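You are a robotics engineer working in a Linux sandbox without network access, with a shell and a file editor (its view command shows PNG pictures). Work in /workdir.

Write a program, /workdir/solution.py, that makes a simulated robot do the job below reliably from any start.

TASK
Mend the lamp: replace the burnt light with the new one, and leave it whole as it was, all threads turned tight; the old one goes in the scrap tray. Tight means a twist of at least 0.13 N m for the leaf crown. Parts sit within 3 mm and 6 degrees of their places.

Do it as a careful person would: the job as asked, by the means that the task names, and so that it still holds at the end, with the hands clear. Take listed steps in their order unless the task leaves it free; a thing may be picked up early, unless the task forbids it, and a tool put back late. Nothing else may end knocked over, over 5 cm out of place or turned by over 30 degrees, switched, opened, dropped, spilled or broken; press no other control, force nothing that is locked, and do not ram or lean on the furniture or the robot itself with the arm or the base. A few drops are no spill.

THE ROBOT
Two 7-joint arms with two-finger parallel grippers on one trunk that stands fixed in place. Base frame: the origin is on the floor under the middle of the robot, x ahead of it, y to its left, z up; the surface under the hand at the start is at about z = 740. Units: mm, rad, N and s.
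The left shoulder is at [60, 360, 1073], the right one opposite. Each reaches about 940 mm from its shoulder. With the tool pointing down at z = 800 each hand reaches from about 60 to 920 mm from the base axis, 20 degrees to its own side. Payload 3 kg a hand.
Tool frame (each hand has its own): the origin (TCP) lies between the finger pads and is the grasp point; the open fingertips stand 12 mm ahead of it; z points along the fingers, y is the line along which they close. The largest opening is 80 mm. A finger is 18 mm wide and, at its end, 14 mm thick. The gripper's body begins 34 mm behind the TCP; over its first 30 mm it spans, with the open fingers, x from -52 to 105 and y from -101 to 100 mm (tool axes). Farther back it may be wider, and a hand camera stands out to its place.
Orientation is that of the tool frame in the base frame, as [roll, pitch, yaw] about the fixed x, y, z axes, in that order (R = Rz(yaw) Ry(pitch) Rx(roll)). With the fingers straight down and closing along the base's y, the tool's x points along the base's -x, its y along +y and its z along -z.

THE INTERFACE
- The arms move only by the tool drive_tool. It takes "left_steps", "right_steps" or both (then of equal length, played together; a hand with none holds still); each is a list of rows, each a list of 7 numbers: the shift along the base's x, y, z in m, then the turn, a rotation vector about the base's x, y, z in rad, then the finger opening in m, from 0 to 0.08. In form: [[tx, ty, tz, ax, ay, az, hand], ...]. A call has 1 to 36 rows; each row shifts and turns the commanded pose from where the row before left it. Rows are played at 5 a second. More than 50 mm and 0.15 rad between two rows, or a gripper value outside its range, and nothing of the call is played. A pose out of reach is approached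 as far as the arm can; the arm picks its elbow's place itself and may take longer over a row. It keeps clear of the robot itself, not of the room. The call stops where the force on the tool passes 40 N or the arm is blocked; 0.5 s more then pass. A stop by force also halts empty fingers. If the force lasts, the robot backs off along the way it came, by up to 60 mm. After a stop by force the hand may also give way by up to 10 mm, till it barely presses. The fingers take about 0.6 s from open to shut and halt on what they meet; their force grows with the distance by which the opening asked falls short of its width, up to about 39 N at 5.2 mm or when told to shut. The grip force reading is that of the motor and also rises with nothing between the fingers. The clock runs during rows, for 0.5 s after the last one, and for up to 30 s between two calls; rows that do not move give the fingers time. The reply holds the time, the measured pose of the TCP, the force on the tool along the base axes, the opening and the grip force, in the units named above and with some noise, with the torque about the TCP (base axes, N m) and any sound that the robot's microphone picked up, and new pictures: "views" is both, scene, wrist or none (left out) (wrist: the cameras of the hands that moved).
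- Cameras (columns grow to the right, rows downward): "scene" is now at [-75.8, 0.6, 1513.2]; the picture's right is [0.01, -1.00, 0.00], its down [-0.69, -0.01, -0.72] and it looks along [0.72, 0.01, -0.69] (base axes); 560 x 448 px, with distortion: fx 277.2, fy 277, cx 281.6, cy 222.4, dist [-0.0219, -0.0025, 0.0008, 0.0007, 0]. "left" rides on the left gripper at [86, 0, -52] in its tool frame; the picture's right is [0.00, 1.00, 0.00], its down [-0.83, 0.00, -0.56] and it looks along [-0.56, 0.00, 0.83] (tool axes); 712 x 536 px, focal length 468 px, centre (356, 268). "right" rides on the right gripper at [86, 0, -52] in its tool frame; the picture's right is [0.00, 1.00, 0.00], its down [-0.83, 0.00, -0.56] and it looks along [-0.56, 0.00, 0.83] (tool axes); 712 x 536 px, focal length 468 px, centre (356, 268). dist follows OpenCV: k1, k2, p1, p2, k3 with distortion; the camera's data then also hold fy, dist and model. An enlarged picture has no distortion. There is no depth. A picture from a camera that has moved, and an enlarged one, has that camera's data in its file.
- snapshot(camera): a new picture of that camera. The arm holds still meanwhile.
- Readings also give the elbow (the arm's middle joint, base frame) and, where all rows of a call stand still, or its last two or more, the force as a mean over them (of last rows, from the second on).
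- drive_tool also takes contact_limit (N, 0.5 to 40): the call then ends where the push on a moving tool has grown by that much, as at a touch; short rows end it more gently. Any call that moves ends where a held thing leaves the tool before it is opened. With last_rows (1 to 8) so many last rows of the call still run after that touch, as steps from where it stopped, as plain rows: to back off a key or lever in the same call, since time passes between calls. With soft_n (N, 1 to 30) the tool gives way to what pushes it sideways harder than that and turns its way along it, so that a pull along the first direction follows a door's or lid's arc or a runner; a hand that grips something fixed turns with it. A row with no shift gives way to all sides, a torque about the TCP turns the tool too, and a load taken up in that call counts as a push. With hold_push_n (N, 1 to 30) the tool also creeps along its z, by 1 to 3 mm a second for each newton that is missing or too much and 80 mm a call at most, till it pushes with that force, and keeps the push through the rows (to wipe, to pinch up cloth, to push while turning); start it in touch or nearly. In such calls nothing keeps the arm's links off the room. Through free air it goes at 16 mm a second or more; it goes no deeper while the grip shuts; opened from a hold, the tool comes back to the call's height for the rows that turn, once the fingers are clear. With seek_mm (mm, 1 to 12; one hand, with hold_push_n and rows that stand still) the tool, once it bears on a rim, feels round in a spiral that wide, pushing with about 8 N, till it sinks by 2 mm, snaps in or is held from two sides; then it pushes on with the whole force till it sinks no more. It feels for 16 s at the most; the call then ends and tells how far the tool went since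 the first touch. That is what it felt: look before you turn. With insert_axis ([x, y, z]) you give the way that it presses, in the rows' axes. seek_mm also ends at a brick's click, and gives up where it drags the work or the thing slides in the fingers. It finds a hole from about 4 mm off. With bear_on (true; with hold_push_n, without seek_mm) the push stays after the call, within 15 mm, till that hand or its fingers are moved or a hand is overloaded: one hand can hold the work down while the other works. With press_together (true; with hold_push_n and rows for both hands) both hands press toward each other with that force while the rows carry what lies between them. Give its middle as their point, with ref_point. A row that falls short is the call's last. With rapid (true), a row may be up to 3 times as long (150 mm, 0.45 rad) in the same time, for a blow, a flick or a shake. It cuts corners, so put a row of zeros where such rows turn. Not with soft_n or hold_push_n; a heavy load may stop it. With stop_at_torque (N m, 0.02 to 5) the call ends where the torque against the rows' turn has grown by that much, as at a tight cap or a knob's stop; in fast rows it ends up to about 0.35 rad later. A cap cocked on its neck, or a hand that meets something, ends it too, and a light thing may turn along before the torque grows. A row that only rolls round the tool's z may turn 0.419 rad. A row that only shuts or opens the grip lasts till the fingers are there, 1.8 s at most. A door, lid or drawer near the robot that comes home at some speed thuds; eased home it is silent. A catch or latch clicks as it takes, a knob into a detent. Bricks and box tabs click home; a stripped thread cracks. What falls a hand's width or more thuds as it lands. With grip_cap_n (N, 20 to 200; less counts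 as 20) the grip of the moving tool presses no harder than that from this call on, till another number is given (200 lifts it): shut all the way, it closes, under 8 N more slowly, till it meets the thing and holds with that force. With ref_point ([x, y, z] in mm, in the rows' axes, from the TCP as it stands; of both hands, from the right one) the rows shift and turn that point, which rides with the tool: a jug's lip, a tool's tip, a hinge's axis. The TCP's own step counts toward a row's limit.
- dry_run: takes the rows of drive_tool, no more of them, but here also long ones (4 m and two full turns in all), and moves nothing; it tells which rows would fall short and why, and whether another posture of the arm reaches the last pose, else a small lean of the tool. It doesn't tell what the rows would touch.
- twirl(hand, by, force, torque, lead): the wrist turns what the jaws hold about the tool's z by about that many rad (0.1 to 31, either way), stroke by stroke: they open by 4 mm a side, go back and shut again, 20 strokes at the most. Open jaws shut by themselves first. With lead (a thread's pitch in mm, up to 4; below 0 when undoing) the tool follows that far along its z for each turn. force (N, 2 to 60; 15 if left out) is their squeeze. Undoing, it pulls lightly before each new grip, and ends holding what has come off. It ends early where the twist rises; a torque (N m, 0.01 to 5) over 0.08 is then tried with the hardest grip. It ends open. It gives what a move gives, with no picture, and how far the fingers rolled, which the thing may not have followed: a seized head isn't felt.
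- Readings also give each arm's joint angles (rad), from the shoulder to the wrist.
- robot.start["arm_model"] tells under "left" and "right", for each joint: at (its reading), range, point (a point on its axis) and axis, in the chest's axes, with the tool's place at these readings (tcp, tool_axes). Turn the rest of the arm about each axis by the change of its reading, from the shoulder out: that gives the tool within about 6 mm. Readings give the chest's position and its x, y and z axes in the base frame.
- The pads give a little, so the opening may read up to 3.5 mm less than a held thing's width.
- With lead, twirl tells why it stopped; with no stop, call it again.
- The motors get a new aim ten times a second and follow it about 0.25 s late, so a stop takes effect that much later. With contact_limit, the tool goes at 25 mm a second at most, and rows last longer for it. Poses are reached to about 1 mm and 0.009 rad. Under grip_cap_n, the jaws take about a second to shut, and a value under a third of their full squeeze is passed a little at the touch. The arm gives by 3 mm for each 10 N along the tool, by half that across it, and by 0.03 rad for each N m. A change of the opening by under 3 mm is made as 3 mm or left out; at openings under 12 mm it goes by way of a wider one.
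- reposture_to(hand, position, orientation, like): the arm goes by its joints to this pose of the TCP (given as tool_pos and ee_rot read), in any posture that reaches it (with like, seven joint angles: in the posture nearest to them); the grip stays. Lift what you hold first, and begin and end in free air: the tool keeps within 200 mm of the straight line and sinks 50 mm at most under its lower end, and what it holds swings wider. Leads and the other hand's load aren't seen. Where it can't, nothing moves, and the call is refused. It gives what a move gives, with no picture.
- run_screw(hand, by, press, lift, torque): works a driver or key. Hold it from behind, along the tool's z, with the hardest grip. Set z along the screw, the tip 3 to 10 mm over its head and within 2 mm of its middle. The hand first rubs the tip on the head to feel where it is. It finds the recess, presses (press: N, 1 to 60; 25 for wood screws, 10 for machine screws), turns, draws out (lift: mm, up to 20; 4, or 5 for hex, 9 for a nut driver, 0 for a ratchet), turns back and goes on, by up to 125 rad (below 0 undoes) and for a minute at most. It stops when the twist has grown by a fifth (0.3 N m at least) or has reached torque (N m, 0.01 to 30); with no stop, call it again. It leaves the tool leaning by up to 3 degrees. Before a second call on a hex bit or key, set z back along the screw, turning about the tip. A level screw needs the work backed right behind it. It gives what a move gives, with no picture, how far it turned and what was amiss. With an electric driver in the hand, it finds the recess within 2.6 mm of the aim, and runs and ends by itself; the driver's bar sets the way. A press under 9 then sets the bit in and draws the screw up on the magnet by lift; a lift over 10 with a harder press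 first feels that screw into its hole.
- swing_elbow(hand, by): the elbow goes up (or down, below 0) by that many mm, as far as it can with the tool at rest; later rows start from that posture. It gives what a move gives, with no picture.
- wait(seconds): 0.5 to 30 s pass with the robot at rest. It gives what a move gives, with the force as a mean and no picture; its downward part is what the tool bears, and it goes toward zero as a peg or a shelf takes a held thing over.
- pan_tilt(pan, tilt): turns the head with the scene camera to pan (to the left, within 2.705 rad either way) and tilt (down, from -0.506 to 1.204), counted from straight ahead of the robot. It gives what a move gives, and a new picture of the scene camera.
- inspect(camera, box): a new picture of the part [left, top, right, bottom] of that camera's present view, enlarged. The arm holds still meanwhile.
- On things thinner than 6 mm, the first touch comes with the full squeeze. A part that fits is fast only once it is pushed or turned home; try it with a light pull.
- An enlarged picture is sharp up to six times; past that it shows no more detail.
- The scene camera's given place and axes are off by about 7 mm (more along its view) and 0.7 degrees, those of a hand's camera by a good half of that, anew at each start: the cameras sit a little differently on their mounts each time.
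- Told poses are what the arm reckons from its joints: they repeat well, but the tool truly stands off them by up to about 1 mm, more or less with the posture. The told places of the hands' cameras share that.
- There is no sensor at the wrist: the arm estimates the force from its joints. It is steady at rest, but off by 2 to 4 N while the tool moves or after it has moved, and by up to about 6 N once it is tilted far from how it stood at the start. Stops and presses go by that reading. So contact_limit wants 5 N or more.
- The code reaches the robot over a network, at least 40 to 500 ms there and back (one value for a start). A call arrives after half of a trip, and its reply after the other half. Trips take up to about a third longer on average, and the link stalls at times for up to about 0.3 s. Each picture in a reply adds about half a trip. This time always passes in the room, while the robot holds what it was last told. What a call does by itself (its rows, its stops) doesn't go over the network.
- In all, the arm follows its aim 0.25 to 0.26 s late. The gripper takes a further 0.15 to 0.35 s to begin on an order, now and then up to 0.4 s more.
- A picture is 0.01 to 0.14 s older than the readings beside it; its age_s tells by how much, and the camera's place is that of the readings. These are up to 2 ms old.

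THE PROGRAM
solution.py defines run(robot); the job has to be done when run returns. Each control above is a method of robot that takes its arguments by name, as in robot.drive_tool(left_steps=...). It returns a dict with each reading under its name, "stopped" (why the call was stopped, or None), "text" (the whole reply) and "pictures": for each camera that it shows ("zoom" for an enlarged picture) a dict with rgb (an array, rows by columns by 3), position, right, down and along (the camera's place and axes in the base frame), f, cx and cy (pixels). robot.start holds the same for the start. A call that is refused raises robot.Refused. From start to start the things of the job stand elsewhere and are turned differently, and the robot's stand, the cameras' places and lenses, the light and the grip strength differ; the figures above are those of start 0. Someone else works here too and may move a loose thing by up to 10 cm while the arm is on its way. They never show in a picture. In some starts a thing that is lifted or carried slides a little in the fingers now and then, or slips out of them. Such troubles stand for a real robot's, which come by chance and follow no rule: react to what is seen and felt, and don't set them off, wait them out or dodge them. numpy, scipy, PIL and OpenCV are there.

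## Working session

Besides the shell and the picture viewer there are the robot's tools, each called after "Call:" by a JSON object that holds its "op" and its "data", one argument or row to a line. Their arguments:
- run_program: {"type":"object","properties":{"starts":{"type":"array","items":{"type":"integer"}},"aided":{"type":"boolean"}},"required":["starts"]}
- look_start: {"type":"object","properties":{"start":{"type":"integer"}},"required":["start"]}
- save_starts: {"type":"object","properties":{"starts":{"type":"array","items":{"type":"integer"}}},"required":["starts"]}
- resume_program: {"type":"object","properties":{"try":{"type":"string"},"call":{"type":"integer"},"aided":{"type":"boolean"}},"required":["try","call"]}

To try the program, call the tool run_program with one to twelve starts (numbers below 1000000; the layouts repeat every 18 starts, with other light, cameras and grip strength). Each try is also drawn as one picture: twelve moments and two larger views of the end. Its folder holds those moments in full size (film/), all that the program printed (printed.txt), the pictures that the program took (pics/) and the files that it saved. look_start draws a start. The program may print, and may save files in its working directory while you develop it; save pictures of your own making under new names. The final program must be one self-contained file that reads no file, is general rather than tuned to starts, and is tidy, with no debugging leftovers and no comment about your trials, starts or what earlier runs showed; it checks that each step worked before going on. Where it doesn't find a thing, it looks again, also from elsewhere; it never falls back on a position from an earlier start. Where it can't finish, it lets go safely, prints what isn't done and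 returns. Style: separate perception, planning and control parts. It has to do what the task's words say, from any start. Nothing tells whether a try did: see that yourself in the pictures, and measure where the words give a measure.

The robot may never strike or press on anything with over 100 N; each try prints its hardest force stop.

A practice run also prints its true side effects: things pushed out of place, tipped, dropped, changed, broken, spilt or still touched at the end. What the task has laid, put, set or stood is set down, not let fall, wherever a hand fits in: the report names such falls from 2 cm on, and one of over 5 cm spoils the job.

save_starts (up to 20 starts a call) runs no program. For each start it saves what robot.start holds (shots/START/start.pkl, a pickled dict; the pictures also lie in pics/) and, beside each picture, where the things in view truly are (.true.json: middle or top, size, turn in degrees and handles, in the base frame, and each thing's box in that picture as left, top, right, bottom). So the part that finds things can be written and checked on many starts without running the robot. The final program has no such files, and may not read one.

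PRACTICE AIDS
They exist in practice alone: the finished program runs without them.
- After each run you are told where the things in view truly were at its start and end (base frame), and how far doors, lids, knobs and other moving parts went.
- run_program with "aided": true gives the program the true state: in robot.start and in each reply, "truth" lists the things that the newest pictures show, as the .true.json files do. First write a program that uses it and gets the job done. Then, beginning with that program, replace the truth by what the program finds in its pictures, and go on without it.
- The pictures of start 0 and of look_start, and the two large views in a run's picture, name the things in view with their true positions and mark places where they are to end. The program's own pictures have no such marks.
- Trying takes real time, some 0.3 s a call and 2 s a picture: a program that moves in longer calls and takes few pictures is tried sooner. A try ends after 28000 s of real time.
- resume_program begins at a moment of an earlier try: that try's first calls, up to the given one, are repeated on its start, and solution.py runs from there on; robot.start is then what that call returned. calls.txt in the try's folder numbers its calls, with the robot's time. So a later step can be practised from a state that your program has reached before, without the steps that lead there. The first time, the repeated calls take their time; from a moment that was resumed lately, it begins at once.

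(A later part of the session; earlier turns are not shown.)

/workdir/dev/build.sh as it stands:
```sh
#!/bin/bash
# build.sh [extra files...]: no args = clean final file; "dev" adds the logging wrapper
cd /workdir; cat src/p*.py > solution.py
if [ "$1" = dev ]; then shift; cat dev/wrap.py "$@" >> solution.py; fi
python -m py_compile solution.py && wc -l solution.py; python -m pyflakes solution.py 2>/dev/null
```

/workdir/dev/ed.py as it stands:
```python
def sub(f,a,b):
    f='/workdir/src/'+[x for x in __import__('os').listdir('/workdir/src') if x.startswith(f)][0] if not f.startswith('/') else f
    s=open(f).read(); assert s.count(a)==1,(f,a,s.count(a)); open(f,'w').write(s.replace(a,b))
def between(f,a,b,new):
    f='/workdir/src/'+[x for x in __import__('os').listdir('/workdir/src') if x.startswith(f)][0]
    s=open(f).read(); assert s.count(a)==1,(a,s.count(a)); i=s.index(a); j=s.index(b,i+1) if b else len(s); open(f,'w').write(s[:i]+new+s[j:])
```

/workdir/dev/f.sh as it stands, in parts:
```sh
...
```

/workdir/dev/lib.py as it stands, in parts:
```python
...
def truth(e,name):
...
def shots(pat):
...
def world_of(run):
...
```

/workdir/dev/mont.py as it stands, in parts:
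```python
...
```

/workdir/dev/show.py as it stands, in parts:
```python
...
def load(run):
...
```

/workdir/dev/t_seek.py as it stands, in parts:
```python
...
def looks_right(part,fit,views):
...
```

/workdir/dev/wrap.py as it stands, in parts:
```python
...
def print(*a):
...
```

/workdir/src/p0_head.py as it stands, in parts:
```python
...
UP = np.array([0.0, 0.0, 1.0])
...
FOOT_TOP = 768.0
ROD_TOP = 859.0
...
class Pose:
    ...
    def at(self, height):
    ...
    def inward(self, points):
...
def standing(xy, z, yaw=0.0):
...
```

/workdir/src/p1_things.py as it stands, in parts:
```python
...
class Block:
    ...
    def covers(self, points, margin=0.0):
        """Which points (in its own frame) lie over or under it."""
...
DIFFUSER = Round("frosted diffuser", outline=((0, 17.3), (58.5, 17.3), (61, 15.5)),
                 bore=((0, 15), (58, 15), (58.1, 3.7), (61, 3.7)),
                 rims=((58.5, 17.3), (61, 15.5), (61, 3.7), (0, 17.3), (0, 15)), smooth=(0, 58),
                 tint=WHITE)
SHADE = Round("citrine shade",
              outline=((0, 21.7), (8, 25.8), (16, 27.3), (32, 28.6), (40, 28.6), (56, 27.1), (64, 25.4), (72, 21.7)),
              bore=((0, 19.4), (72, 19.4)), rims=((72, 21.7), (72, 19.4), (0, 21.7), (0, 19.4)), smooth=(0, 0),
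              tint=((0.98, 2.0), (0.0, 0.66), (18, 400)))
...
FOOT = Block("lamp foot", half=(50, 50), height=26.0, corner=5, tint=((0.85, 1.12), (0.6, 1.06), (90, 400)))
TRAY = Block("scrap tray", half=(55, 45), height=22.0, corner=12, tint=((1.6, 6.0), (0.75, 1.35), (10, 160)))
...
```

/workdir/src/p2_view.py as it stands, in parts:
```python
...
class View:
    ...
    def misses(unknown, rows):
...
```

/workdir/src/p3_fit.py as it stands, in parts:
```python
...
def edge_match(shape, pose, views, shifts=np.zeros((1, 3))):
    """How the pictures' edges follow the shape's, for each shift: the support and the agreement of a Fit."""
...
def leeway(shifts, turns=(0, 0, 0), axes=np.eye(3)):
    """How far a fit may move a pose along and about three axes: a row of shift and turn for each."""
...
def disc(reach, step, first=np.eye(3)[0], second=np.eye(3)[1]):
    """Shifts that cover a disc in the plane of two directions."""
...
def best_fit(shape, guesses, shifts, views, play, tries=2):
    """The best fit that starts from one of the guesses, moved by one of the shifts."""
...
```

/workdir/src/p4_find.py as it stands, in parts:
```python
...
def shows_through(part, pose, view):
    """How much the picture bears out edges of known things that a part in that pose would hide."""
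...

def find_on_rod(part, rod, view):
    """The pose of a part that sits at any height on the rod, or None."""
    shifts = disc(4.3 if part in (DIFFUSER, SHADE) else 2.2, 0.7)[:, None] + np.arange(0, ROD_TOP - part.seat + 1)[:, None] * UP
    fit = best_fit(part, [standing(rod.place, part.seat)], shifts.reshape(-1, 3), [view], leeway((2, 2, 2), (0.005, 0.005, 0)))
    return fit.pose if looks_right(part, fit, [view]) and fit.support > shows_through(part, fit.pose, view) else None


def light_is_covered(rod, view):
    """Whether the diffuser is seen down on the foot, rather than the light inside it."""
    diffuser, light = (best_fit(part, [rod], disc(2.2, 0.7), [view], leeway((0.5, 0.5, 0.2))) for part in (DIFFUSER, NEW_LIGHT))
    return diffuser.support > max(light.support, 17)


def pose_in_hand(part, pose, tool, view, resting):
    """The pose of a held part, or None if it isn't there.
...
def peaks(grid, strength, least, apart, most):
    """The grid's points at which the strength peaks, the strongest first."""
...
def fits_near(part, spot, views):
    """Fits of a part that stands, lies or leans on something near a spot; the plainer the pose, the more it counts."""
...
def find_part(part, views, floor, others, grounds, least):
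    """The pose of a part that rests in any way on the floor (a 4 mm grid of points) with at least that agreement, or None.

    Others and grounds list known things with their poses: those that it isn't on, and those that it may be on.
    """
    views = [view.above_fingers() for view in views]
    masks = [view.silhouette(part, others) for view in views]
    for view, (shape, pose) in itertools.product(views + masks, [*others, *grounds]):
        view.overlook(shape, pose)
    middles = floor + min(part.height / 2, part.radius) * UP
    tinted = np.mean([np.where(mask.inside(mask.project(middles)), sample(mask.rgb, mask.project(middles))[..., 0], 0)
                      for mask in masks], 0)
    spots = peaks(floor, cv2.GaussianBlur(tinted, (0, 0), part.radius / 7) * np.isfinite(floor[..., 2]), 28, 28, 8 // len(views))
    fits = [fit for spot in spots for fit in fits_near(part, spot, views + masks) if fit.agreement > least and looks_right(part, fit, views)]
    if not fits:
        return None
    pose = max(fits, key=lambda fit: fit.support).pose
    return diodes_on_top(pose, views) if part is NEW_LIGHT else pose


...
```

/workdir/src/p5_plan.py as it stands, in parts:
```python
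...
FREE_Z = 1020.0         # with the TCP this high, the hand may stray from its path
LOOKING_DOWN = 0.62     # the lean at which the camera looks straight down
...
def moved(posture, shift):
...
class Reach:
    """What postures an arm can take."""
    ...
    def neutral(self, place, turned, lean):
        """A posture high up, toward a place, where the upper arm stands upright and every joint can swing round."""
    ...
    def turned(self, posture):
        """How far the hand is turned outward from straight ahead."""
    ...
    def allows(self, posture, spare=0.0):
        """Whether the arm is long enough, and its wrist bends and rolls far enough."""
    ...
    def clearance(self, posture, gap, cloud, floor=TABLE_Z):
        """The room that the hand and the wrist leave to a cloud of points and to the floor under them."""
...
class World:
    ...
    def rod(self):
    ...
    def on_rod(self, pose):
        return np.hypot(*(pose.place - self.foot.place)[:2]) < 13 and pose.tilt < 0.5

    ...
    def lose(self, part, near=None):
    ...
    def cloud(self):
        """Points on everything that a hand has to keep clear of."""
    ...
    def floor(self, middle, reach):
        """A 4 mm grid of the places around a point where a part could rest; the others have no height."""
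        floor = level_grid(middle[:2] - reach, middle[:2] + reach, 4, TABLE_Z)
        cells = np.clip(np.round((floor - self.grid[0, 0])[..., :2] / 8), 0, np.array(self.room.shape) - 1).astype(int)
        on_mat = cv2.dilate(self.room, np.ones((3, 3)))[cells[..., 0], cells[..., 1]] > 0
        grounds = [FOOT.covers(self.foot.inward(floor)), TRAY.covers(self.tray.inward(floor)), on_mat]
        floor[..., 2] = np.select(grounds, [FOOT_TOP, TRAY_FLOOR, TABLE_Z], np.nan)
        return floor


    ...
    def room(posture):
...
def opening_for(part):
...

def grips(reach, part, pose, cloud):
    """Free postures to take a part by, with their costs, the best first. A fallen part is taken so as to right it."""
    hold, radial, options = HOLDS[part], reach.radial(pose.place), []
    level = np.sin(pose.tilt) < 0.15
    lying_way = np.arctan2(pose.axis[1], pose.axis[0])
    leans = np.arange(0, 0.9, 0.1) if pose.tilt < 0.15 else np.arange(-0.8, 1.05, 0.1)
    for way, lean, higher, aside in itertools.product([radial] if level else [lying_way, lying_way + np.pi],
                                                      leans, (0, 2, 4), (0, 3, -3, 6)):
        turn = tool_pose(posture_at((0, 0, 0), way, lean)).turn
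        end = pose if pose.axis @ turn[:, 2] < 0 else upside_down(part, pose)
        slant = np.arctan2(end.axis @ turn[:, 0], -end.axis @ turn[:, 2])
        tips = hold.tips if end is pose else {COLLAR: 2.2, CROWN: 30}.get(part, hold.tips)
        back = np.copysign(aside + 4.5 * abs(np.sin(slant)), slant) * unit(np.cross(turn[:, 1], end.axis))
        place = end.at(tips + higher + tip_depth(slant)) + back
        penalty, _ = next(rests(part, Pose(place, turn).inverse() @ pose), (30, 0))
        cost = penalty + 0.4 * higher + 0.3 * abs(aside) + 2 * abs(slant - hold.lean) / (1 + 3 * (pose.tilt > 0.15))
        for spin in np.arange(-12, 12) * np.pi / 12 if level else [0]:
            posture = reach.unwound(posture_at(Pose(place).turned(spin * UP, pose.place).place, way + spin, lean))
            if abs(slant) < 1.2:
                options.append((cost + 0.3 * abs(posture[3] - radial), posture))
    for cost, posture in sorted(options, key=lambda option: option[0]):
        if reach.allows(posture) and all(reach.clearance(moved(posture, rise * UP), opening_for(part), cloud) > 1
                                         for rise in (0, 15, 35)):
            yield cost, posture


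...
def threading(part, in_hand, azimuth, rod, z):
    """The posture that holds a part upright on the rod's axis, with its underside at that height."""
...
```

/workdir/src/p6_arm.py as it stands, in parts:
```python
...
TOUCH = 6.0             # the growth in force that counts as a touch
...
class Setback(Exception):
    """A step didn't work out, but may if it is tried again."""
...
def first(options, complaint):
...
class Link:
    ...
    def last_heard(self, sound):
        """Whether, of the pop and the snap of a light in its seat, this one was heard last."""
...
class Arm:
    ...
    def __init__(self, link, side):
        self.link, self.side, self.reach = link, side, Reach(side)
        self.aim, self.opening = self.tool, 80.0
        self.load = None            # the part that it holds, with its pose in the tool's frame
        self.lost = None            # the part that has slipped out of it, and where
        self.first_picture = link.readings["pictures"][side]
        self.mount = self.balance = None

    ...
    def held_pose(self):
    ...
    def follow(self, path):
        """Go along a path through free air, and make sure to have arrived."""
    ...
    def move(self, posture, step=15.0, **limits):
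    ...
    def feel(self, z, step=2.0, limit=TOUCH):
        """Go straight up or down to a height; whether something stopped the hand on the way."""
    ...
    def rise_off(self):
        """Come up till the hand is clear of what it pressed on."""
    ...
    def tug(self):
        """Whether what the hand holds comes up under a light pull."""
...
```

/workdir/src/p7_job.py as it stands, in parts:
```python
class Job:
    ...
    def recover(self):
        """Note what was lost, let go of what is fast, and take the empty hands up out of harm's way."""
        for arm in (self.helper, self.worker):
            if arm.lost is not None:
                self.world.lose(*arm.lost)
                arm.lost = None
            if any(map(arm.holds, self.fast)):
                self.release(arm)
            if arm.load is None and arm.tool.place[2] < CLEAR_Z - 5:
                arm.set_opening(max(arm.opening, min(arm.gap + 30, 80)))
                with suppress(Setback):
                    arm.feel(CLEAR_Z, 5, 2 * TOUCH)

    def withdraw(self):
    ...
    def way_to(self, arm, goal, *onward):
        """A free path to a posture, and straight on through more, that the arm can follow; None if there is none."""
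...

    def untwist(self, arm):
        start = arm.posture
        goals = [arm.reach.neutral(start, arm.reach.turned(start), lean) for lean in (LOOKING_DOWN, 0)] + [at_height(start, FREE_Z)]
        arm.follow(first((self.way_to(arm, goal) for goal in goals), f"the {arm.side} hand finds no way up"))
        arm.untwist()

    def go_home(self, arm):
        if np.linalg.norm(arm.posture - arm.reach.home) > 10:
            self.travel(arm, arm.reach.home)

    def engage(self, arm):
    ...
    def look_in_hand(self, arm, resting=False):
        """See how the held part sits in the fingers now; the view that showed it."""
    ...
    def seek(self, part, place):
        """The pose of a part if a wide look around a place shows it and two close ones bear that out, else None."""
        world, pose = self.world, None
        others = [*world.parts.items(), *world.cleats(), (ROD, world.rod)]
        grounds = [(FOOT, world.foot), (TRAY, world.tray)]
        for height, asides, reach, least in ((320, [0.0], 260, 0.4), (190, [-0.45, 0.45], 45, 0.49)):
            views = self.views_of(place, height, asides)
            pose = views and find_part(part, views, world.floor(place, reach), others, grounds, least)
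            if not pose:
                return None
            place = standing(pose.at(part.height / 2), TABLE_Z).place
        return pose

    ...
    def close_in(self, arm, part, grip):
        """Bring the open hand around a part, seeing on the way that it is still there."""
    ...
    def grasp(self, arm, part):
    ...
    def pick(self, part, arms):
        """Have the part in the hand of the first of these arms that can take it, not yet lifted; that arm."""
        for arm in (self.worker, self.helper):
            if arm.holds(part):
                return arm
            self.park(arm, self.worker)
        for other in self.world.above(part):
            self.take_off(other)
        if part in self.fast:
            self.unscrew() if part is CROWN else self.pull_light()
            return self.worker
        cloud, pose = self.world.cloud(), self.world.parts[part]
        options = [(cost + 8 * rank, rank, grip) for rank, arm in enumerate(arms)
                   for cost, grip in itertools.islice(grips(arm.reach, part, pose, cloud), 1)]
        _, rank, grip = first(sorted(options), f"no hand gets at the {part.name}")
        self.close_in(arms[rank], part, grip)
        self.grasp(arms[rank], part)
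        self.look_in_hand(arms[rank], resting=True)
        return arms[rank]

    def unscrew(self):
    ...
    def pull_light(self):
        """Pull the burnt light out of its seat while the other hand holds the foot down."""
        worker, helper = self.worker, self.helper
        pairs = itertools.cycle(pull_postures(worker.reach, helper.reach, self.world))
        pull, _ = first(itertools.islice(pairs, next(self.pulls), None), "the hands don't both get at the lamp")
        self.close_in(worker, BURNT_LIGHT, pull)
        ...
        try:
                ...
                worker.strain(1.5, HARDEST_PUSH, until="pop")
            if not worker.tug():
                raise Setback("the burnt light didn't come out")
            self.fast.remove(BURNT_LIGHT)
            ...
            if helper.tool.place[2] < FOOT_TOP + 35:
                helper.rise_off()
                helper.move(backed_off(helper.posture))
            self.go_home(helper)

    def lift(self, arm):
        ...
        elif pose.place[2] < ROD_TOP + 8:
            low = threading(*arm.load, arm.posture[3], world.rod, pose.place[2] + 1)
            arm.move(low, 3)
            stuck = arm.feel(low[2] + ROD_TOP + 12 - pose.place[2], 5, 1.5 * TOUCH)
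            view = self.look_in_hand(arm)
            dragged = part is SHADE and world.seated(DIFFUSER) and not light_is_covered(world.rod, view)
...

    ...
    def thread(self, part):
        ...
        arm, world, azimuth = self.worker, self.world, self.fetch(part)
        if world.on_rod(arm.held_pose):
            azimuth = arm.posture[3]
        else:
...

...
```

```bash
cd /workdir; J=1 dev/f.sh 021_start4 "no way up" 9 5 190 1 | uniq | cut -c1-190; dev/f.sh 021_start4 "leaf crown isn't" 3 3 150 1;  J=1 dev/f.sh 021_start11 "arm fell short" 4 1 230 1; ls runs/021_start4/noway*
```

```text
== 021_start4
DRY left (row 3: joint 1 at its end ; short by 10.0 mm and 0.105 rad; other posture)
DRY left (row 3: joint 1 at its end ; short by 4.0 mm and 0.052 rad; other posture)
DRY left (row 4: joint 1,3 at its end ; short by 12.0 mm and 0.14 rad; other posture)
DRY left (row 2: joint 1 at its end ; short by 24.0 mm and 0.122 rad; other posture)
DRY left (row 3: joint 1 at its end ; short by 5.0 mm and 0.035 rad; other posture)
DRY left (row 2: joint 1 at its end ; short by 27.0 mm and 0.087 rad; other posture)
DRY left (row 3: joint 1 at its end ; short by 10.0 mm and 0.052 rad; other posture)
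DRY left (row 2: joint 1 at its end ; short by 15.0 mm and 0.105 rad; other posture)
PRINT setback: the left hand finds no way up
#452 671 l recover>feel [608.3,302.9,915.0] -0.11 0.618 F [1.4,1.1,-2.0] g 80.0 
#454 675 l go_home>travel [399.3,500.0,1089.4] 1.2 -0.001 F [0.1,1.7,-1.0] g 80.0 
#456 678 l travel>untwist [571.2,615.4,1019.9] 1.2 0.62 F [-0.2,1.0,0.4] g 80.0 
#457 681 l untwist>untwist [534.1,597.6,1020.3] 1.2 0.004 F [-0.8,1.5,-1.6] g 80.0 
#458 682 l untwist>untwist [534.1,597.7,1020.2] 1.2 0.004 F [-0.7,1.5,-1.7] g 80.0 
== 021_start4
#640 920 l close_in>travel [705.1,308.1,806.6] -0.08 0.003 F [0.7,0.3,-0.1] g 43.6 
#641 PIC 88 screw_on>thread>fetch>pick>close_in>look
SEE find_again leaf crown None ag [0.15] 0.0s
PRINT setback: the leaf crown isn't where it was
#642 922 l recover>set_opening [705.3,308.0,806.9] -0.08 0.005 F [0.7,0.1,0.5] g 73.6 
#643 927 l recover>feel [706.0,308.3,915.0] -0.08 0.005 F [0.4,-0.1,-1.7] g 73.6 
== 021_start11
#345 PIC 60 screw_on>thread>fetch>pick>look_in_hand>look
SEE pose_in_hand leaf crown [658.2,116.1,739.9] tilt 0.1  ERR [-0.8,0.1] z 740.0 tilt 0 ag [0.46] 0.2s
#346 637 l thread>lift [658.1,116.1,802.0] -0.38 -0.005 F [-0.6,-0.8,-1.8] g 26.6  Q [-0.152,0.796,0.585,1.787,-0.616,0.756,-2.761]
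#348 646 l thread>travel [783.0,10.7,948.4] -2.17 -0.007 F [0.6,-0.6,-0.1] g 26.6 SHORT(row 35: the arm is stretched; short by 3.0 mm and 0.035 rad) Q [0.482,1.248,-0.131,0.384,0.119,1.508,1.403]
PRINT setback: the left arm fell short
#349 651 l screw_on>thread [784.3,9.1,881.6] -2.16 0.002 F [0.7,-0.9,0.2] g 26.6  Q [0.471,1.21,-0.059,0.621,0.059,1.312,1.414]ls: cannot access 'runs/021_start4/noway*': No such file or directory
```

```bash
cd /workdir; grep -v DRY runs/021_start4/log.txt | grep -m1 -B14 "no way up" | sed -E 's/, /,/g; s/ e \[.*(Q \[[^]]*\]).*/ \1/' | cut -c1-170; grep -A8 "leaf crown isn't" runs/021_start4/log.txt | grep SEE | cut -c1-130;  grep -n "SEE find_again leaf" runs/021_start4/log.txt | cut -c1-130
```

```text
     SEE find_again citrine shade None ag [0.02] 0.1s
PRINT setback: the citrine shade isn't where it was
#375 612 l recover>set_opening [607.2,379.0,850.1] 0.04 0.303 Q [-1.07,0.588,0.92,2.306,-1.241,0.394,-2.258]
#376 615 l recover>feel [607.1,378.8,914.8] 0.04 0.303 Q [-1.276,0.471,1.173,2.356,-0.981,0.457,-2.45]
#378 618 l go_home>travel [399.6,500.2,1089.6] 1.2 0.004 Q [-2.519,0.909,2.306,2.538,-0.644,1.363,-1.765]
#380 621 l travel>untwist [570.9,616.0,1019.9] 1.2 0.62 Q [-2.18,-0.024,1.752,2.325,-0.887,0.513,-1.637]
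#381 625 l untwist>untwist [534.0,597.3,1019.6] 1.2 0.003 Q [-1.335,0.007,0.871,2.204,-0.007,0.93,-2.398]
#382 626 l untwist>untwist [534.0,597.4,1019.6] 1.2 0.003 Q [-1.335,0.007,0.871,2.204,-0.007,0.93,-2.396]
#384 628 l go_home>travel [400.1,499.9,1090.2] 1.2 0.005 Q [-1.096,-0.719,0.616,2.564,0.417,1.222,-2.693]
#386 634 r views_of>travel [546.6,296.0,967.3] 0.94 0.618 Q [0.272,0.981,0.895,1.414,-1.173,0.574,-2.529]
#387 PIC 70 locate>seek>views_of>look
     SEE find_part citrine shade [682.2,385.4,741.2] tilt 0.0  ERR [1.2,0.4] z 740.0 tilt 0 ag [0.86] 6.7s
#389 647 r go_home>travel [398.7,-500.6,1089.6] -1.2 0.005 Q [-0.665,-0.604,0.244,2.587,0.152,1.143,-2.466]
#391 652 l views_of>travel [608.3,302.1,837.8] -0.11 0.618 Q [-2.637,-0.515,2.635,2.48,-0.497,-0.485,-2.595]
PRINT setback: the left hand finds no way up
     SEE find_part leaf crown [684.8, 310.4, 739.8] tilt 0.0  ERR [0.8, 1.4] z 740.0 tilt 0 ag [0.53] 0.8s
27:     SEE find_again leaf crown [785.1, 160.0, 849.1] tilt 0.0  ERR [0.1, -0.0] z 849.0 tilt 0 ag [0.61] 0.1s
84:     SEE find_again leaf crown [706.0, 308.2, 740.1] tilt 0.0  ERR [-0.0, 0.2] z 740.0 tilt 0 ag [0.44] 0.0s
635:     SEE find_again leaf crown None ag [0.15] 0.0s
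650:     SEE find_again leaf crown [684.9, 309.6, 741.0] tilt 0.0  ERR [0.9, 0.6] z 740.0 tilt 0 ag [0.45] 0.1s
```

```bash
cd /workdir/dev && cat > e1.py <<'EOF'
from ed import *
sub('p7','''            if not worker.tug():
''','''            if not (worker.tug() or self.link.last_heard("pop")):
''')
sub('p7','''                helper.rise_off()
''','''                with suppress(Setback):
                    helper.rise_off()
''')
between('p7','    def untwist(self, arm):','    def go_home','''    def untwist(self, arm):
        goals = [arm.reach.neutral(arm.posture, arm.reach.turned(arm.posture), lean) for lean in (LOOKING_DOWN, 0)]
        path = next(filter(None, (self.way_to(arm, goal) for goal in goals)), None)
        if path is None:
            arm.feel(max(FREE_Z, arm.posture[2]), 5, 2 * TOUCH)
        else:
            arm.follow(path)
        arm.untwist()

''')
sub('p7','[-0.45, 0.45]','[-0.35, 0.35]')
sub('p7','''                   for cost, grip in itertools.islice(grips(arm.reach, part, pose, cloud), 1)]
        _, rank, grip = first(sorted(options), f"no hand gets at the {part.name}")
        self.close_in(arms[rank], part, grip)
        self.grasp(arms[rank], part)
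        self.look_in_hand(arms[rank], resting=True)
        return arms[rank]
''','''                   for cost, grip in itertools.islice(grips(arm.reach, part, pose, cloud, arm.misses), 1)]
        if not options:
            self.world.lose(part)
            raise Setback(f"no hand gets at the {part.name}")
        _, rank, grip = min(options)
        arm = arms[rank]
        arm.misses.append(grip)
        self.close_in(arm, part, grip)
        self.grasp(arm, part)
        arm.misses.clear()
        self.look_in_hand(arm, resting=True)
        return arm
''')
sub('p6','''        self.first_picture =''','''        self.misses = []            # the grips that it has tried since the last one that held
        self.first_picture =''')
sub('p5','''def grips(reach, part, pose, cloud):
    """Free postures to take a part by, with their costs, the best first. A fallen part is taken so as to right it."""
''','''def grips(reach, part, pose, cloud, misses):
    """Free postures to take a part by, with their costs, the best first.

    A fallen part is taken so as to right it, and grips like those that missed come late.
    """
''')
sub('p5','''                options.append((cost + 0.3 * abs(posture[3] - radial), posture))
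    for cost, posture in sorted(options, key=lambda option: option[0]):
        if reach.allows(posture) and all(reach.clearance(moved(posture, rise * UP), opening_for(part), cloud) > 1
                                         for rise in (0, 15, 35)):
            yield cost, posture
''','''                missed = sum(np.linalg.norm((posture - miss) * [1, 1, 1, 50, 0]) < 25 for miss in misses)
                options.append((cost + 0.3 * abs(posture[3] - radial) + 10 * missed, posture))
    beside = cloud[np.hypot(*pose.inward(cloud).T[:2]) > part.radius + 0.5]
    for cost, posture in sorted(options, key=lambda option: option[0]):
        if (reach.allows(posture) and reach.clearance(posture, round(2 * part.radius), beside) > 1
                and all(reach.clearance(moved(posture, rise * UP), opening_for(part), cloud) > 1 for rise in (0, 15, 35))):
            yield cost, posture
''')
sub('p5','''        on_mat = cv2.dilate(self.room, np.ones((3, 3)))[cells[..., 0], cells[..., 1]] > 0
        grounds = [FOOT.covers(self.foot.inward(floor)), TRAY.covers(self.tray.inward(floor)), on_mat]
''','''        on_mat = self.room[cells[..., 0], cells[..., 1]] > 0
        grounds = [FOOT.covers(self.foot.inward(floor), 6), TRAY.covers(self.tray.inward(floor)), on_mat]
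''')
sub('p4','''    spots = peaks(floor, cv2.GaussianBlur(tinted, (0, 0), part.radius / 7) * np.isfinite(floor[..., 2]), 28, 28, 8 // len(views))
    fits = [fit for spot in spots for fit in fits_near(part, spot, views + masks) if fit.agreement > least and looks_right(part, fit, views)]
''','''    strength, firm = cv2.GaussianBlur(tinted, (0, 0), part.radius / 7), np.isfinite(floor[..., 2])
    strength[len(floor) // 2, len(floor) // 2] *= 2
    fits = [fit for spot in peaks(floor, strength * firm, 28, 28, 8 // len(views)) for fit in fits_near(part, spot, views + masks)
            if fit.agreement > least and looks_right(part, fit, views)
            and np.hypot(*(floor[firm] - fit.pose.at(part.height / 2)).T[:2]).min() < 4]
''')
sub('p4','''    """The pose of a part that rests in any way on the floor (a 4 mm grid of points) with at least that agreement, or None.

''','''    """The pose of a part that rests in any way on the floor, with at least that agreement, or None.

    The floor is a 4 mm grid of points, with the likeliest place in its middle.
''')
between('p4','def find_on_rod(','def light_is_covered','''def find_on_rod(part, rod, view):
    """The pose of a part that sits at any height on the rod, or None. A hollow one may hang askew."""
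    hollow, upright = part in (DIFFUSER, SHADE), standing(rod.place, part.seat)
    rises = np.arange(0, ROD_TOP - part.seat + 1)[:, None, None] * UP
    shifts = (disc(4.3 if hollow else 2.2, 0.7) + rises).reshape(-1, 3)
    fits = [best_fit(part, [upright], shifts, [view], leeway((2, 2, 2), (0.005, 0.005, 0)))]
    if hollow and fits[0].agreement < 0.6:
        askew = [upright.turned(tilt, upright.place) for tilt in disc(0.5, 0.12)]
        fits.append(best_fit(part, askew, (disc(12, 2) + rises[28:66:2]).reshape(-1, 3), [view], leeway((3, 3, 3), (0.08, 0.08, 0)), 4))
    fit = fits[-1] if fits[-1].agreement > max(fits[0].agreement + 0.1, 0.5) else fits[0]
    return fit.pose if looks_right(part, fit, [view]) and fit.support > shows_through(part, fit.pose, view) else None


''')
sub('p5','''< 13 and pose.tilt < 0.5''','''< 14 and pose.tilt < 0.6''')
sub('p7','''            low = threading(*arm.load, arm.posture[3], world.rod, pose.place[2] + 1)
            arm.move(low, 3)
            stuck = arm.feel(low[2] + ROD_TOP + 12 - pose.place[2], 5, 1.5 * TOUCH)
''','''            low, high = (threading(*arm.load, arm.posture[3], world.rod, z)
                         for z in (pose.place[2] + max(part.radius * np.sin(pose.tilt), 1), ROD_TOP + 13))
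            arm.move(low, 3)
            stuck = arm.feel(high[2], 5, 1.5 * TOUCH)
''')
sub('p7','''        if world.on_rod(arm.held_pose):
            azimuth''','''        if world.on_rod(arm.held_pose) and arm.held_pose.tilt < 0.1:
            azimuth''')
EOF
python e1.py; cd /workdir; cat dev/t_seek.py dev/mk_seek.py; python - <<'EOF'
import sys; sys.path.insert(0,'dev')
from lib import *
for run,i in (('021_start1',64),('021_start3',62)):
    e=[e for e in shots(run) if e['i']==i][0]; rod=standing(e['foot'].place,FOOT_TOP); t0=time.time()
    p=find_on_rod(SHADE,rod,e['view']); t=truth(e,SHADE.name)
    print(p and (p.at(36),np.degrees(p.tilt),p.place-rod.place,edge_match(SHADE,p,[e['view']])),t['centre'],t['tilt'],time.time()-t0)
    if p:
        W=world_of(run); W.parts=e['parts']|{SHADE:p}
        for s in('left','right'): print(next(grips(Reach(s),SHADE,p,W.cloud(),[]),None))
EOF
```

```text
from lib import *
from multiprocessing import Pool
C=pickle.load(open('dev/seek.pkl','rb'))
AG=[]; _lr=looks_right
def looks_right(part,fit,views):
    ok=_lr(part,fit,views); AG.append((fit,ok)); return ok
import lib; lib.looks_right=looks_right
def views_of(c):
    vs=[View(dict(p,rgb=cv2.imdecode(p['rgb'],1)),m,b) for p,m,b in c['pics']]
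    for v in vs: v.known={BY[k]:Pose(*p) for k,p in c['parts'].items()}
    return vs
def one(k):
    c=C[k]; part=BY[c['part']]; W=World(); W.foot,W.tray,W.room=Pose(*c['foot']),Pose(*c['tray']),c['room']; W.parts={BY[k]:Pose(*p) for k,p in c['parts'].items()}
    vs=views_of(c); cam=np.mean([v.position for v in vs],0); place=standing(cam+0.2*(cam[2]-740)*heading(Reach('left').radial(cam)),740).place
    t=c['truth']; reach=260 if c['wide'] else 45
    vis=bool(t) and abs(place[:2]-t['centre'][:2]).max()<reach and all(v.above_fingers().inside(v.project(np.array(t['centre'])),8) for v in vs)
    AG.clear(); t0=time.time()
    pose=find_part(part,vs,W.floor(place,reach),[*W.parts.items(),*W.cleats(),(ROD,W.rod)],[(FOOT,W.foot),(TRAY,W.tray)],0.4)
    ag=max([f for f,ok in AG if ok],key=lambda f:f.support).agreement if pose else 0
    if pose and t:
        err=np.linalg.norm(pose.at(part.height/2)-t['centre']); dt=abs(np.degrees(pose.tilt)-t['tilt'])
        if part in (SHADE,BURNT_LIGHT): dt=min(dt,abs(180-np.degrees(pose.tilt)-t['tilt']))
        res='ok' if err<4+3*c['wide'] and dt<8 else 'rough' if err<25 else 'FALSE'
    else: err=dt=0; res='FALSE' if pose else 'MISS' if vis else 'none'
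    return k,c['run'],c['i'],c['part'],'wide' if c['wide'] else 'close',res,round(ag,2),round(err,1),round(dt),t and t['tilt'],round(time.time()-t0,1)
if __name__=='__main__':
    import collections
    R=Pool(2).map(one,[int(a) for a in sys.argv[1:]] or range(len(C)),1)
    print(collections.Counter(r[4:6] for r in R))
    print('ok close',{p:sorted(float(r[6]) for r in R if r[3:6]==(p,'close','ok'))[:4] for p in {r[3] for r in R}})
    seen=collections.Counter()
    for r in R:
        seen[r[1],r[3:6]]+=1
        if r[5] not in('ok','none') and seen[r[1],r[3:6]]<3 or len(sys.argv)>1: print(*r)
# collect logged seek views into dev/seek.pkl (wide views and close pairs, with truth)
from lib import *
try: C=pickle.load(open('dev/seek.pkl','rb'))
except Exception: C=[]
done={c['run'] for c in C}
for f in sorted(glob.glob(f'runs/{sys.argv[1]}/log.pkl')):
    run=f.split('/')[1]
    if run in done: continue
    L=pickle.load(open(f,'rb')); W=world_of(run); prev=None; TR={}
    for i,e in enumerate(L):
        for t in e['truth'] or []:
            if 'centre' in t: TR[t['name']]=dict(t,i=i)
        if 'seek' not in e['tag'] or 'calibrate' in e['tag']: prev=None; continue
        miss=[n for n in ('new light','burnt light','frosted diffuser','citrine shade','brass collar','leaf crown') if n not in e['parts'] and not(e['load'] and e['load'][0]==n)][0]
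        wide=e['pic']['position'][2]>1045
        if not wide and prev is None: prev=e; continue
        es=[e] if wide else [prev,e]; prev=None; t=TR.get(miss)
        C.append(dict(run=run,i=i,part=miss,wide=wide,pics=[(x['pic'],x['mount'],x['balance']) for x in es],parts=e['parts'],foot=e['foot'],tray=e['tray'],room=W.room,truth=t if t and t['i']>=i-(not wide) else None))
pickle.dump(C,open('dev/seek.pkl','wb')); print(len(C))
(array([635.36,  -5.31, 842.91]), np.float64(25.690480795284902), array([-0.06,  0.06, 42.47]), (array([45.65]), array([0.72]))) [636.0, -2.0, 851.0] 22 3.642599105834961
(np.float64(0.6899662806026357), array([636.5 , -16.61, 863.92,   1.67,   0.7 ]))
(np.float64(0.6370342750441036), array([636.28, -14.44, 865.52,  -1.47,  -0.1 ]))
(array([799.64,   7.2 , 851.94]), np.float64(25.705004362506052), array([-0.88,  1.42, 51.5 ]), (array([52.21]), array([0.85]))) [800.0, 6.0, 852.0] 154 3.1031925678253174
(np.float64(0.2192559491549011), array([807.66,   4.73, 875.64,  -0.3 ,   0.2 ]))
(np.float64(0.4059564621775482), array([807.66,   4.73, 875.64,  -0.3 ,   0.2 ]))
```

```bash
cd /workdir; python dev/mk_seek.py '021*' && (timeout 570 python dev/t_seek.py > /tmp/seek.out 2>&1; head -2 /tmp/seek.out; tail -n +3 /tmp/seek.out | grep -v "wide FALSE\|wide rough" | head -30)
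```

```text
514
Still running in the background as job /tmp/bash_jobs.1000/19657ad8f161 (pid 9510).
```

```bash
cd /workdir; kill -- -$(cat /tmp/bash_jobs.1000/19657ad8f161/pid) 2>/dev/null; pkill -f t_seek; python - <<'EOF'
import pickle,collections
C=pickle.load(open('/workdir/dev/seek.pkl','rb')); seen=collections.Counter(); D=[]
for c in C:
    k=(c['run'],c['part'],c['wide'],tuple(round(x/30) for x in c['pics'][0][0]['position'][:2]))
    seen[k]+=1
    if seen[k]==1 and not (c['run']=='021_start3' and c['i']>75): D.append(c)
pickle.dump(D,open('/workdir/dev/seek.pkl','wb')); print(len(D))
EOF
nohup python dev/t_seek.py > /tmp/seek.out 2>&1 &
dev/build.sh dev
```

```text
315
1959 solution.py
```

Call:
{"op": "run_program", "data": {
  "starts": [100,101,102,103,104,105,106,107,108,109,110,111]
}}

```text
start 100: the program ran to its end; ended at 692 s after 351 calls; force stops 0; side effects: none; picture: runs/022_start100/film.png
truly, at the start (base frame, mm): citrine shade middle [785.0, 160.0, 804.0], turned -90.0 degrees; brass collar middle [785.0, 160.0, 842.0], turned -90.0 degrees; new light middle [835.0, 42.0, 748.0], turned -44.0 degrees; leaf crown middle [785.0, 160.0, 871.0], turned -90.0 degrees; scrap tray top [676.0, -25.0, 744.0], turned -130.0 degrees; scrap tray middle [676.0, -25.0, 751.0], turned -130.0 degrees; marble lamp foot middle [785.0, 160.0, 800.0], turned -90.0 degrees
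truly, at the end (base frame, mm): citrine shade middle [786.0, 160.0, 804.0], turned -90.0 degrees; brass collar middle [785.0, 160.0, 842.0], turned -90.0 degrees; leaf crown middle [785.0, 160.0, 871.0], turned 28.0 degrees; burnt light middle [675.0, -25.0, 752.0], turned -44.0 degrees; scrap tray top [676.0, -26.0, 744.0], turned -130.0 degrees
686 done: the lamp is mended;

start 101: the program ran to its end; ended at 680 s after 355 calls; force stops 0; side effects: none; picture: runs/022_start101/film.png
truly, at the start (base frame, mm): citrine shade middle [785.0, 10.0, 804.0], turned -90.0 degrees; brass collar middle [785.0, 10.0, 842.0], turned -90.0 degrees; new light middle [654.0, -220.0, 748.0], turned -146.0 degrees; leaf crown middle [785.0, 10.0, 871.0], turned -90.0 degrees; scrap tray top [807.0, -127.0, 744.0], turned -109.0 degrees
truly, at the end (base frame, mm): citrine shade middle [785.0, 9.0, 804.0], turned -87.0 degrees; brass collar middle [784.0, 10.0, 842.0], turned -92.0 degrees; leaf crown middle [785.0, 10.0, 871.0], turned 17.0 degrees; burnt light middle [799.0, -124.0, 752.0], turned -28.0 degrees; scrap tray top [807.0, -127.0, 744.0], turned -109.0 degrees
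673 done: the lamp is mended;

start 102: the program ran to its end; ended at 630 s after 390 calls; force stops 0; side effects: none; picture: runs/022_start102/film.png
truly, at the start (base frame, mm): citrine shade middle [735.0, 60.0, 804.0], turned -90.0 degrees; brass collar middle [735.0, 60.0, 842.0], turned -90.0 degrees; new light middle [714.0, -68.0, 748.0], turned -120.0 degrees; leaf crown middle [735.0, 60.0, 871.0], turned -90.0 degrees; scrap tray top [669.0, -157.0, 744.0], turned -1.0 degrees; marble lamp foot middle [735.0, 60.0, 800.0], turned -90.0 degrees; scrap tray middle [669.0, -157.0, 751.0], turned -1.0 degrees; pineapple lamp leaflet middle [970.0, 23.0, 873.0], turned -84.0 degrees
truly, at the end (base frame, mm): citrine shade middle [734.0, 61.0, 804.0], turned -91.0 degrees; brass collar middle [735.0, 60.0, 842.0], turned -92.0 degrees; leaf crown middle [735.0, 60.0, 871.0], turned 15.0 degrees; burnt light middle [660.0, -156.0, 752.0], turned -56.0 degrees; scrap tray top [669.0, -157.0, 744.0], turned -1.0 degrees
624 done: the lamp is mended;

start 103: the program ran to its end; ended at 811 s after 473 calls; force stops 2, the hardest at 40 N; side effects: none; picture: runs/022_start103/film.png
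truly, at the start (base frame, mm): citrine shade middle [635.0, 160.0, 804.0], turned -90.0 degrees; brass collar middle [635.0, 160.0, 842.0], turned -90.0 degrees; new light middle [687.0, 60.0, 748.0], turned 112.0 degrees; leaf crown middle [635.0, 160.0, 871.0], turned -90.0 degrees; scrap tray top [508.0, 22.0, 744.0], turned 142.0 degrees; marble lamp foot middle [635.0, 160.0, 800.0], turned -90.0 degrees; scrap tray middle [508.0, 22.0, 751.0], turned 142.0 degrees
truly, at the end (base frame, mm): citrine shade middle [635.0, 159.0, 804.0], turned -93.0 degrees; brass collar middle [635.0, 160.0, 842.0], turned -105.0 degrees; leaf crown middle [635.0, 160.0, 871.0], turned 16.0 degrees; burnt light middle [507.0, 23.0, 752.0], turned 61.0 degrees; scrap tray top [508.0, 22.0, 744.0], turned 142.0 degrees
301 burnt light didn't come out; 353 burnt light didn't come out; 452 new light isn't where it was; 806 done: the lamp is mended;

start 104: the program ran to its end; ended at 763 s after 440 calls; force stops 0; side effects: none; picture: runs/022_start104/film.png
truly, at the start (base frame, mm): citrine shade middle [785.0, 60.0, 804.0], turned -90.0 degrees; brass collar middle [785.0, 60.0, 842.0], turned -90.0 degrees; new light middle [659.0, -77.0, 748.0], turned 96.0 degrees; leaf crown middle [785.0, 60.0, 871.0], turned -90.0 degrees; scrap tray top [775.0, -190.0, 744.0], turned -90.0 degrees; scrap tray middle [775.0, -190.0, 751.0], turned -90.0 degrees
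truly, at the end (base frame, mm): citrine shade middle [785.0, 59.0, 804.0], turned -91.0 degrees; brass collar middle [786.0, 59.0, 842.0], turned -90.0 degrees; leaf crown middle [785.0, 60.0, 871.0], turned 13.0 degrees; burnt light middle [775.0, -190.0, 752.0], turned 12.0 degrees; scrap tray top [775.0, -190.0, 744.0], turned -90.0 degrees
355 burnt light isn't where it was; 757 done: the lamp is mended;

start 105: the program ran to its end; ended at 675 s after 383 calls; force stops 1, the hardest at 40 N; side effects: none; picture: runs/022_start105/film.png
truly, at the start (base frame, mm): citrine shade middle [785.0, 160.0, 804.0], turned -90.0 degrees; brass collar middle [785.0, 160.0, 842.0], turned -90.0 degrees; new light middle [656.0, 30.0, 748.0], turned 108.0 degrees; leaf crown middle [785.0, 160.0, 871.0], turned -90.0 degrees; scrap tray top [824.0, -50.0, 744.0], turned 124.0 degrees; scrap tray middle [824.0, -50.0, 751.0], turned 124.0 degrees
truly, at the end (base frame, mm): citrine shade middle [785.0, 160.0, 804.0], turned -90.0 degrees; brass collar middle [786.0, 160.0, 842.0], turned -91.0 degrees; leaf crown middle [785.0, 160.0, 871.0], turned 19.0 degrees; burnt light middle [824.0, -50.0, 752.0], turned -24.0 degrees; scrap tray top [824.0, -50.0, 744.0], turned 124.0 degrees
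285 burnt light didn't come out; 669 done: the lamp is mended;

start 106: the program ran to its end; ended at 658 s after 367 calls; force stops 0; side effects: none; picture: runs/022_start106/film.png
truly, at the start (base frame, mm): citrine shade middle [785.0, 160.0, 804.0], turned -90.0 degrees; brass collar middle [785.0, 160.0, 842.0], turned -90.0 degrees; new light middle [664.0, 30.0, 748.0], turned -27.0 degrees; leaf crown middle [785.0, 160.0, 871.0], turned -90.0 degrees; scrap tray top [775.0, -90.0, 744.0], turned -90.0 degrees; scrap tray middle [775.0, -90.0, 751.0], turned -90.0 degrees
truly, at the end (base frame, mm): citrine shade middle [785.0, 159.0, 804.0], turned -90.0 degrees; brass collar middle [785.0, 160.0, 842.0], turned -90.0 degrees; leaf crown middle [785.0, 160.0, 871.0], turned 11.0 degrees; burnt light middle [775.0, -91.0, 752.0], turned -39.0 degrees; scrap tray top [776.0, -91.0, 744.0], turned -90.0 degrees
335 new light isn't where it was; 652 done: the lamp is mended;

start 107: the program ran to its end; ended at 633 s after 388 calls; force stops 0; side effects: none; picture: runs/022_start107/film.png
truly, at the start (base frame, mm): citrine shade middle [685.0, 110.0, 804.0], turned -90.0 degrees; brass collar middle [685.0, 110.0, 842.0], turned -90.0 degrees; new light middle [667.0, -126.0, 748.0], turned -78.0 degrees; leaf crown middle [685.0, 110.0, 871.0], turned -90.0 degrees; scrap tray top [750.0, -18.0, 744.0], turned -11.0 degrees; marble lamp foot middle [685.0, 110.0, 800.0], turned -90.0 degrees
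truly, at the end (base frame, mm): citrine shade middle [685.0, 110.0, 804.0], turned -90.0 degrees; brass collar middle [685.0, 109.0, 842.0], turned -90.0 degrees; leaf crown middle [685.0, 110.0, 871.0], turned 16.0 degrees; burnt light middle [743.0, -16.0, 752.0], turned 75.0 degrees; scrap tray top [750.0, -18.0, 744.0], turned -11.0 degrees
628 done: the lamp is mended;

start 108: the program ran to its end; ended at 719 s after 341 calls; force stops 0; side effects: none; picture: runs/022_start108/film.png
truly, at the start (base frame, mm): citrine shade middle [735.0, 210.0, 804.0], turned -90.0 degrees; brass collar middle [735.0, 210.0, 842.0], turned -90.0 degrees; new light middle [622.0, 158.0, 748.0], turned 0.0 degrees; leaf crown middle [735.0, 210.0, 871.0], turned -90.0 degrees; scrap tray top [725.0, -40.0, 744.0], turned -90.0 degrees; marble lamp foot middle [735.0, 210.0, 800.0], turned -90.0 degrees; scrap tray middle [725.0, -40.0, 751.0], turned -90.0 degrees; pineapple lamp leaflet middle [944.0, 321.0, 873.0], turned -85.0 degrees
truly, at the end (base frame, mm): citrine shade middle [735.0, 211.0, 804.0], turned -89.0 degrees; brass collar middle [735.0, 211.0, 842.0], turned -88.0 degrees; leaf crown middle [735.0, 210.0, 871.0], turned 28.0 degrees; burnt light middle [725.0, -39.0, 752.0], turned -12.0 degrees; scrap tray top [725.0, -40.0, 744.0], turned -90.0 degrees
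712 done: the lamp is mended;

start 109: the program ran to its end; ended at 735 s after 358 calls; force stops 0; side effects: none; picture: runs/022_start109/film.png
truly, at the start (base frame, mm): citrine shade middle [635.0, 10.0, 804.0], turned -90.0 degrees; brass collar middle [635.0, 10.0, 842.0], turned -90.0 degrees; new light middle [669.0, -133.0, 748.0], turned 95.0 degrees; leaf crown middle [635.0, 10.0, 871.0], turned -90.0 degrees; scrap tray top [625.0, -240.0, 744.0], turned -90.0 degrees; scrap tray middle [625.0, -240.0, 751.0], turned -90.0 degrees
truly, at the end (base frame, mm): citrine shade middle [636.0, 10.0, 804.0], turned -88.0 degrees; brass collar middle [635.0, 9.0, 842.0], turned -90.0 degrees; leaf crown middle [635.0, 10.0, 871.0], turned 19.0 degrees; burnt light middle [627.0, -232.0, 752.0], turned -16.0 degrees; scrap tray top [625.0, -240.0, 744.0], turned -90.0 degrees
728 done: the lamp is mended;

start 110: the program ran to its end; ended at 843 s after 412 calls; force stops 0; side effects: none; picture: runs/022_start110/film.png
truly, at the start (base frame, mm): citrine shade middle [685.0, 110.0, 804.0], turned -90.0 degrees; brass collar middle [685.0, 110.0, 842.0], turned -90.0 degrees; new light middle [752.0, -86.0, 748.0], turned 58.0 degrees; leaf crown middle [685.0, 110.0, 871.0], turned -90.0 degrees; scrap tray top [644.0, -128.0, 744.0], turned 126.0 degrees; scrap tray middle [644.0, -128.0, 751.0], turned 126.0 degrees; marble lamp foot middle [685.0, 110.0, 800.0], turned -90.0 degrees
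truly, at the end (base frame, mm): citrine shade middle [686.0, 110.0, 804.0], turned -95.0 degrees; brass collar middle [685.0, 110.0, 842.0], turned -93.0 degrees; leaf crown middle [685.0, 110.0, 871.0], turned -37.0 degrees; burnt light middle [645.0, -129.0, 752.0], turned 23.0 degrees; scrap tray top [644.0, -128.0, 744.0], turned 126.0 degrees
155 leaf crown slipped out of the hand; 248 leaf crown didn't come to rest where it should; 259 leaf crown didn't come to rest where it should; 836 done: the lamp is mended;

start 111: the program ran to its end; ended at 946 s after 540 calls; force stops 0; side effects: none; picture: runs/022_start111/film.png
truly, at the start (base frame, mm): citrine shade middle [785.0, 10.0, 804.0], turned -90.0 degrees; brass collar middle [785.0, 10.0, 842.0], turned -90.0 degrees; new light middle [649.0, -51.0, 748.0], turned 151.0 degrees; leaf crown middle [785.0, 10.0, 871.0], turned -90.0 degrees; scrap tray top [761.0, -230.0, 744.0], turned -56.0 degrees; marble lamp foot middle [785.0, 10.0, 800.0], turned -90.0 degrees; scrap tray middle [761.0, -230.0, 751.0], turned -56.0 degrees
truly, at the end (base frame, mm): citrine shade middle [785.0, 10.0, 804.0], turned -90.0 degrees; brass collar middle [785.0, 10.0, 842.0], turned -90.0 degrees; leaf crown middle [784.0, 11.0, 871.0], turned 18.0 degrees; burnt light middle [763.0, -229.0, 752.0], turned -34.0 degrees; scrap tray top [761.0, -230.0, 744.0], turned -56.0 degrees
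346 burnt light isn't where it was; 940 done: the lamp is mended;
```

```bash
cd /workdir; dev/f.sh 022_start103 "didn't come out" 16 0 150 2 | grep -v "go_home\|release\|rise_off" | cut -c1-140; dev/f.sh 022_start105 "didn't come out" 14 0 150 1 | grep -v "go_home\|release\|rise_off"
```

```text
== 022_start103
#184 278 r pull_light>feel [578.4,167.5,783.1] 0.81 0.801 F [0.0,-0.8,2.0] g 80.0 row 4: TOUCHQ [0.51,0.984,0.239,1.41,-2.457,0.033,-0.946] 
#185 282 r pull_light>bear_down [580.7,167.6,782.2] 0.81 0.812 F [-0.5,0.1,24.1] g 80.0 right_still pressing with: 24
#186 283 l pull_light>strain [636.5,162.3,784.3] -1.93 0.719 F [4.3,2.3,-3.1] g 26.3 right_still pressing with: 24
#187 284 l pull_light>strain [636.4,162.3,784.3] -1.93 0.719 F [5.4,2.2,-5.6] g 26.2 right_still pressing with: 24
#188 285 l pull_light>strain [636.4,162.3,784.4] -1.93 0.717 F [6.7,2.3,-10.4] g 26.2 right_still pressing with: 24
#189 286 l pull_light>strain [636.1,162.2,784.7] -1.93 0.717 F [6.3,2.2,-12.7] g 26.2 right_still pressing with: 24
#190 287 l pull_light>strain [636.0,162.0,784.8] -1.93 0.723 F [2.0,1.4,-0.1] g 26.2 | row 2: the force on the tool passed its limit at 40 N
#191 288 l pull_light>tug [635.3,161.4,786.8] -1.93 0.717 F [-0.1,2.1,-11.0] g 26.2 
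#192 289 l pull_light>tug [635.8,161.8,785.1] -1.93 0.724 F [0.9,0.8,-3.8] g 26.2 
#193 290 l pick>pull_light [635.8,161.7,785.0] -1.93 0.723 F [0.1,1.6,-3.8] g 26.2 
#197 295 r pick>pull_light [532.6,116.3,847.9] 0.81 0.815 F [0.7,0.3,1.7] g 80.0 
DRY right (row 3: the arm would meet the other arm; short by 22.0 mm and 0.0 rad; other posture)
PRINT setback: the burnt light didn't come out
--
#213 329 r pull_light>feel [591.0,124.5,782.0] 1.61 0.819 F [0.0,-0.8,2.4] g 80.0 | row 4: TOUCHQ [0.401,0.887,0.34,1.66,1.248,0.436,0.96] [
#214 332 r pull_light>bear_down [594.4,125.1,780.6] 1.61 0.82 F [-1.1,-1.1,24.0] g 80.0 right_still pressing with: 24 | 
#215 334 l pull_light>strain [635.0,162.2,786.2] -1.42 0.712 F [1.7,2.1,-3.8] g 26.2 right_still pressing with: 24 | 
#216 335 l pull_light>strain [635.0,162.2,786.2] -1.42 0.71 F [3.1,2.3,-8.8] g 26.2 right_still pressing with: 24 | 
#217 336 l pull_light>strain [635.0,162.2,786.2] -1.42 0.71 F [3.5,2.3,-11.2] g 26.3 right_still pressing with: 24 | 
#218 337 l pull_light>strain [635.0,162.0,786.5] -1.42 0.707 F [5.2,2.0,-15.3] g 26.2 right_still pressing with: 24 | 
#219 338 l pull_light>strain [634.9,162.1,786.2] -1.42 0.712 F [-2.2,2.0,0.6] g 26.2 | row 2: the force on the tool passed its limit at 40 N
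#220 339 l pull_light>tug [634.4,161.6,787.8] -1.42 0.705 F [1.0,2.0,-7.6] g 26.2 
#221 340 l pull_light>tug [634.7,161.5,786.3] -1.42 0.714 F [-0.7,2.0,0.8] g 26.2 
#222 341 l pick>pull_light [634.5,161.8,786.0] -1.43 0.717 F [0.0,3.2,-0.1] g 26.2 
#227 346 r pick>pull_light [597.1,55.0,852.7] 1.61 0.822 F [-0.6,-1.7,0.2] g 80.0 
PRINT setback: the burnt light didn't come out
== 022_start105
#169 265 l pull_light>strain [784.5,164.3,785.0] -1.37 0.718 F [1.0,1.7,-3.9] g 26.2 right_still pressing with: 24
#170 266 l pull_light>strain [784.5,164.3,785.1] -1.37 0.717 F [2.0,1.5,-5.9] g 26.2 right_still pressing with: 24
#171 267 l pull_light>strain [784.4,164.3,785.1] -1.37 0.716 F [3.1,1.5,-9.4] g 26.2 right_still pressing with: 24
#172 268 l pull_light>strain [784.2,164.1,785.5] -1.37 0.717 F [2.8,1.4,-11.6] g 26.2 right_still pressing with: 24
#173 270 l pull_light>strain [784.1,163.9,785.7] -1.36 0.714 F [5.4,0.9,-15.1] g 26.2 right_still pressing with: 24
#174 271 l pull_light>strain [783.8,163.9,785.8] -1.37 0.719 F [-2.6,2.4,1.5] g 26.2 | row 3: the force on the tool passed its limit at 40 N (the read
#175 272 l pull_light>tug [783.9,163.7,785.7] -1.36 0.712 F [1.4,-0.5,-6.0] g 26.2 
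#176 273 l pull_light>tug [783.9,163.4,785.3] -1.36 0.717 F [-2.4,0.4,-0.1] g 26.2 
#177 273 l pick>pull_light [784.6,162.9,785.4] -1.36 0.717 F [-4.9,0.6,-0.2] g 26.2 
#181 278 r pick>pull_light [756.7,53.8,846.5] 1.68 0.809 F [-0.5,-3.8,-0.2] g 80.0 
PRINT setback: the burnt light didn't come out
```

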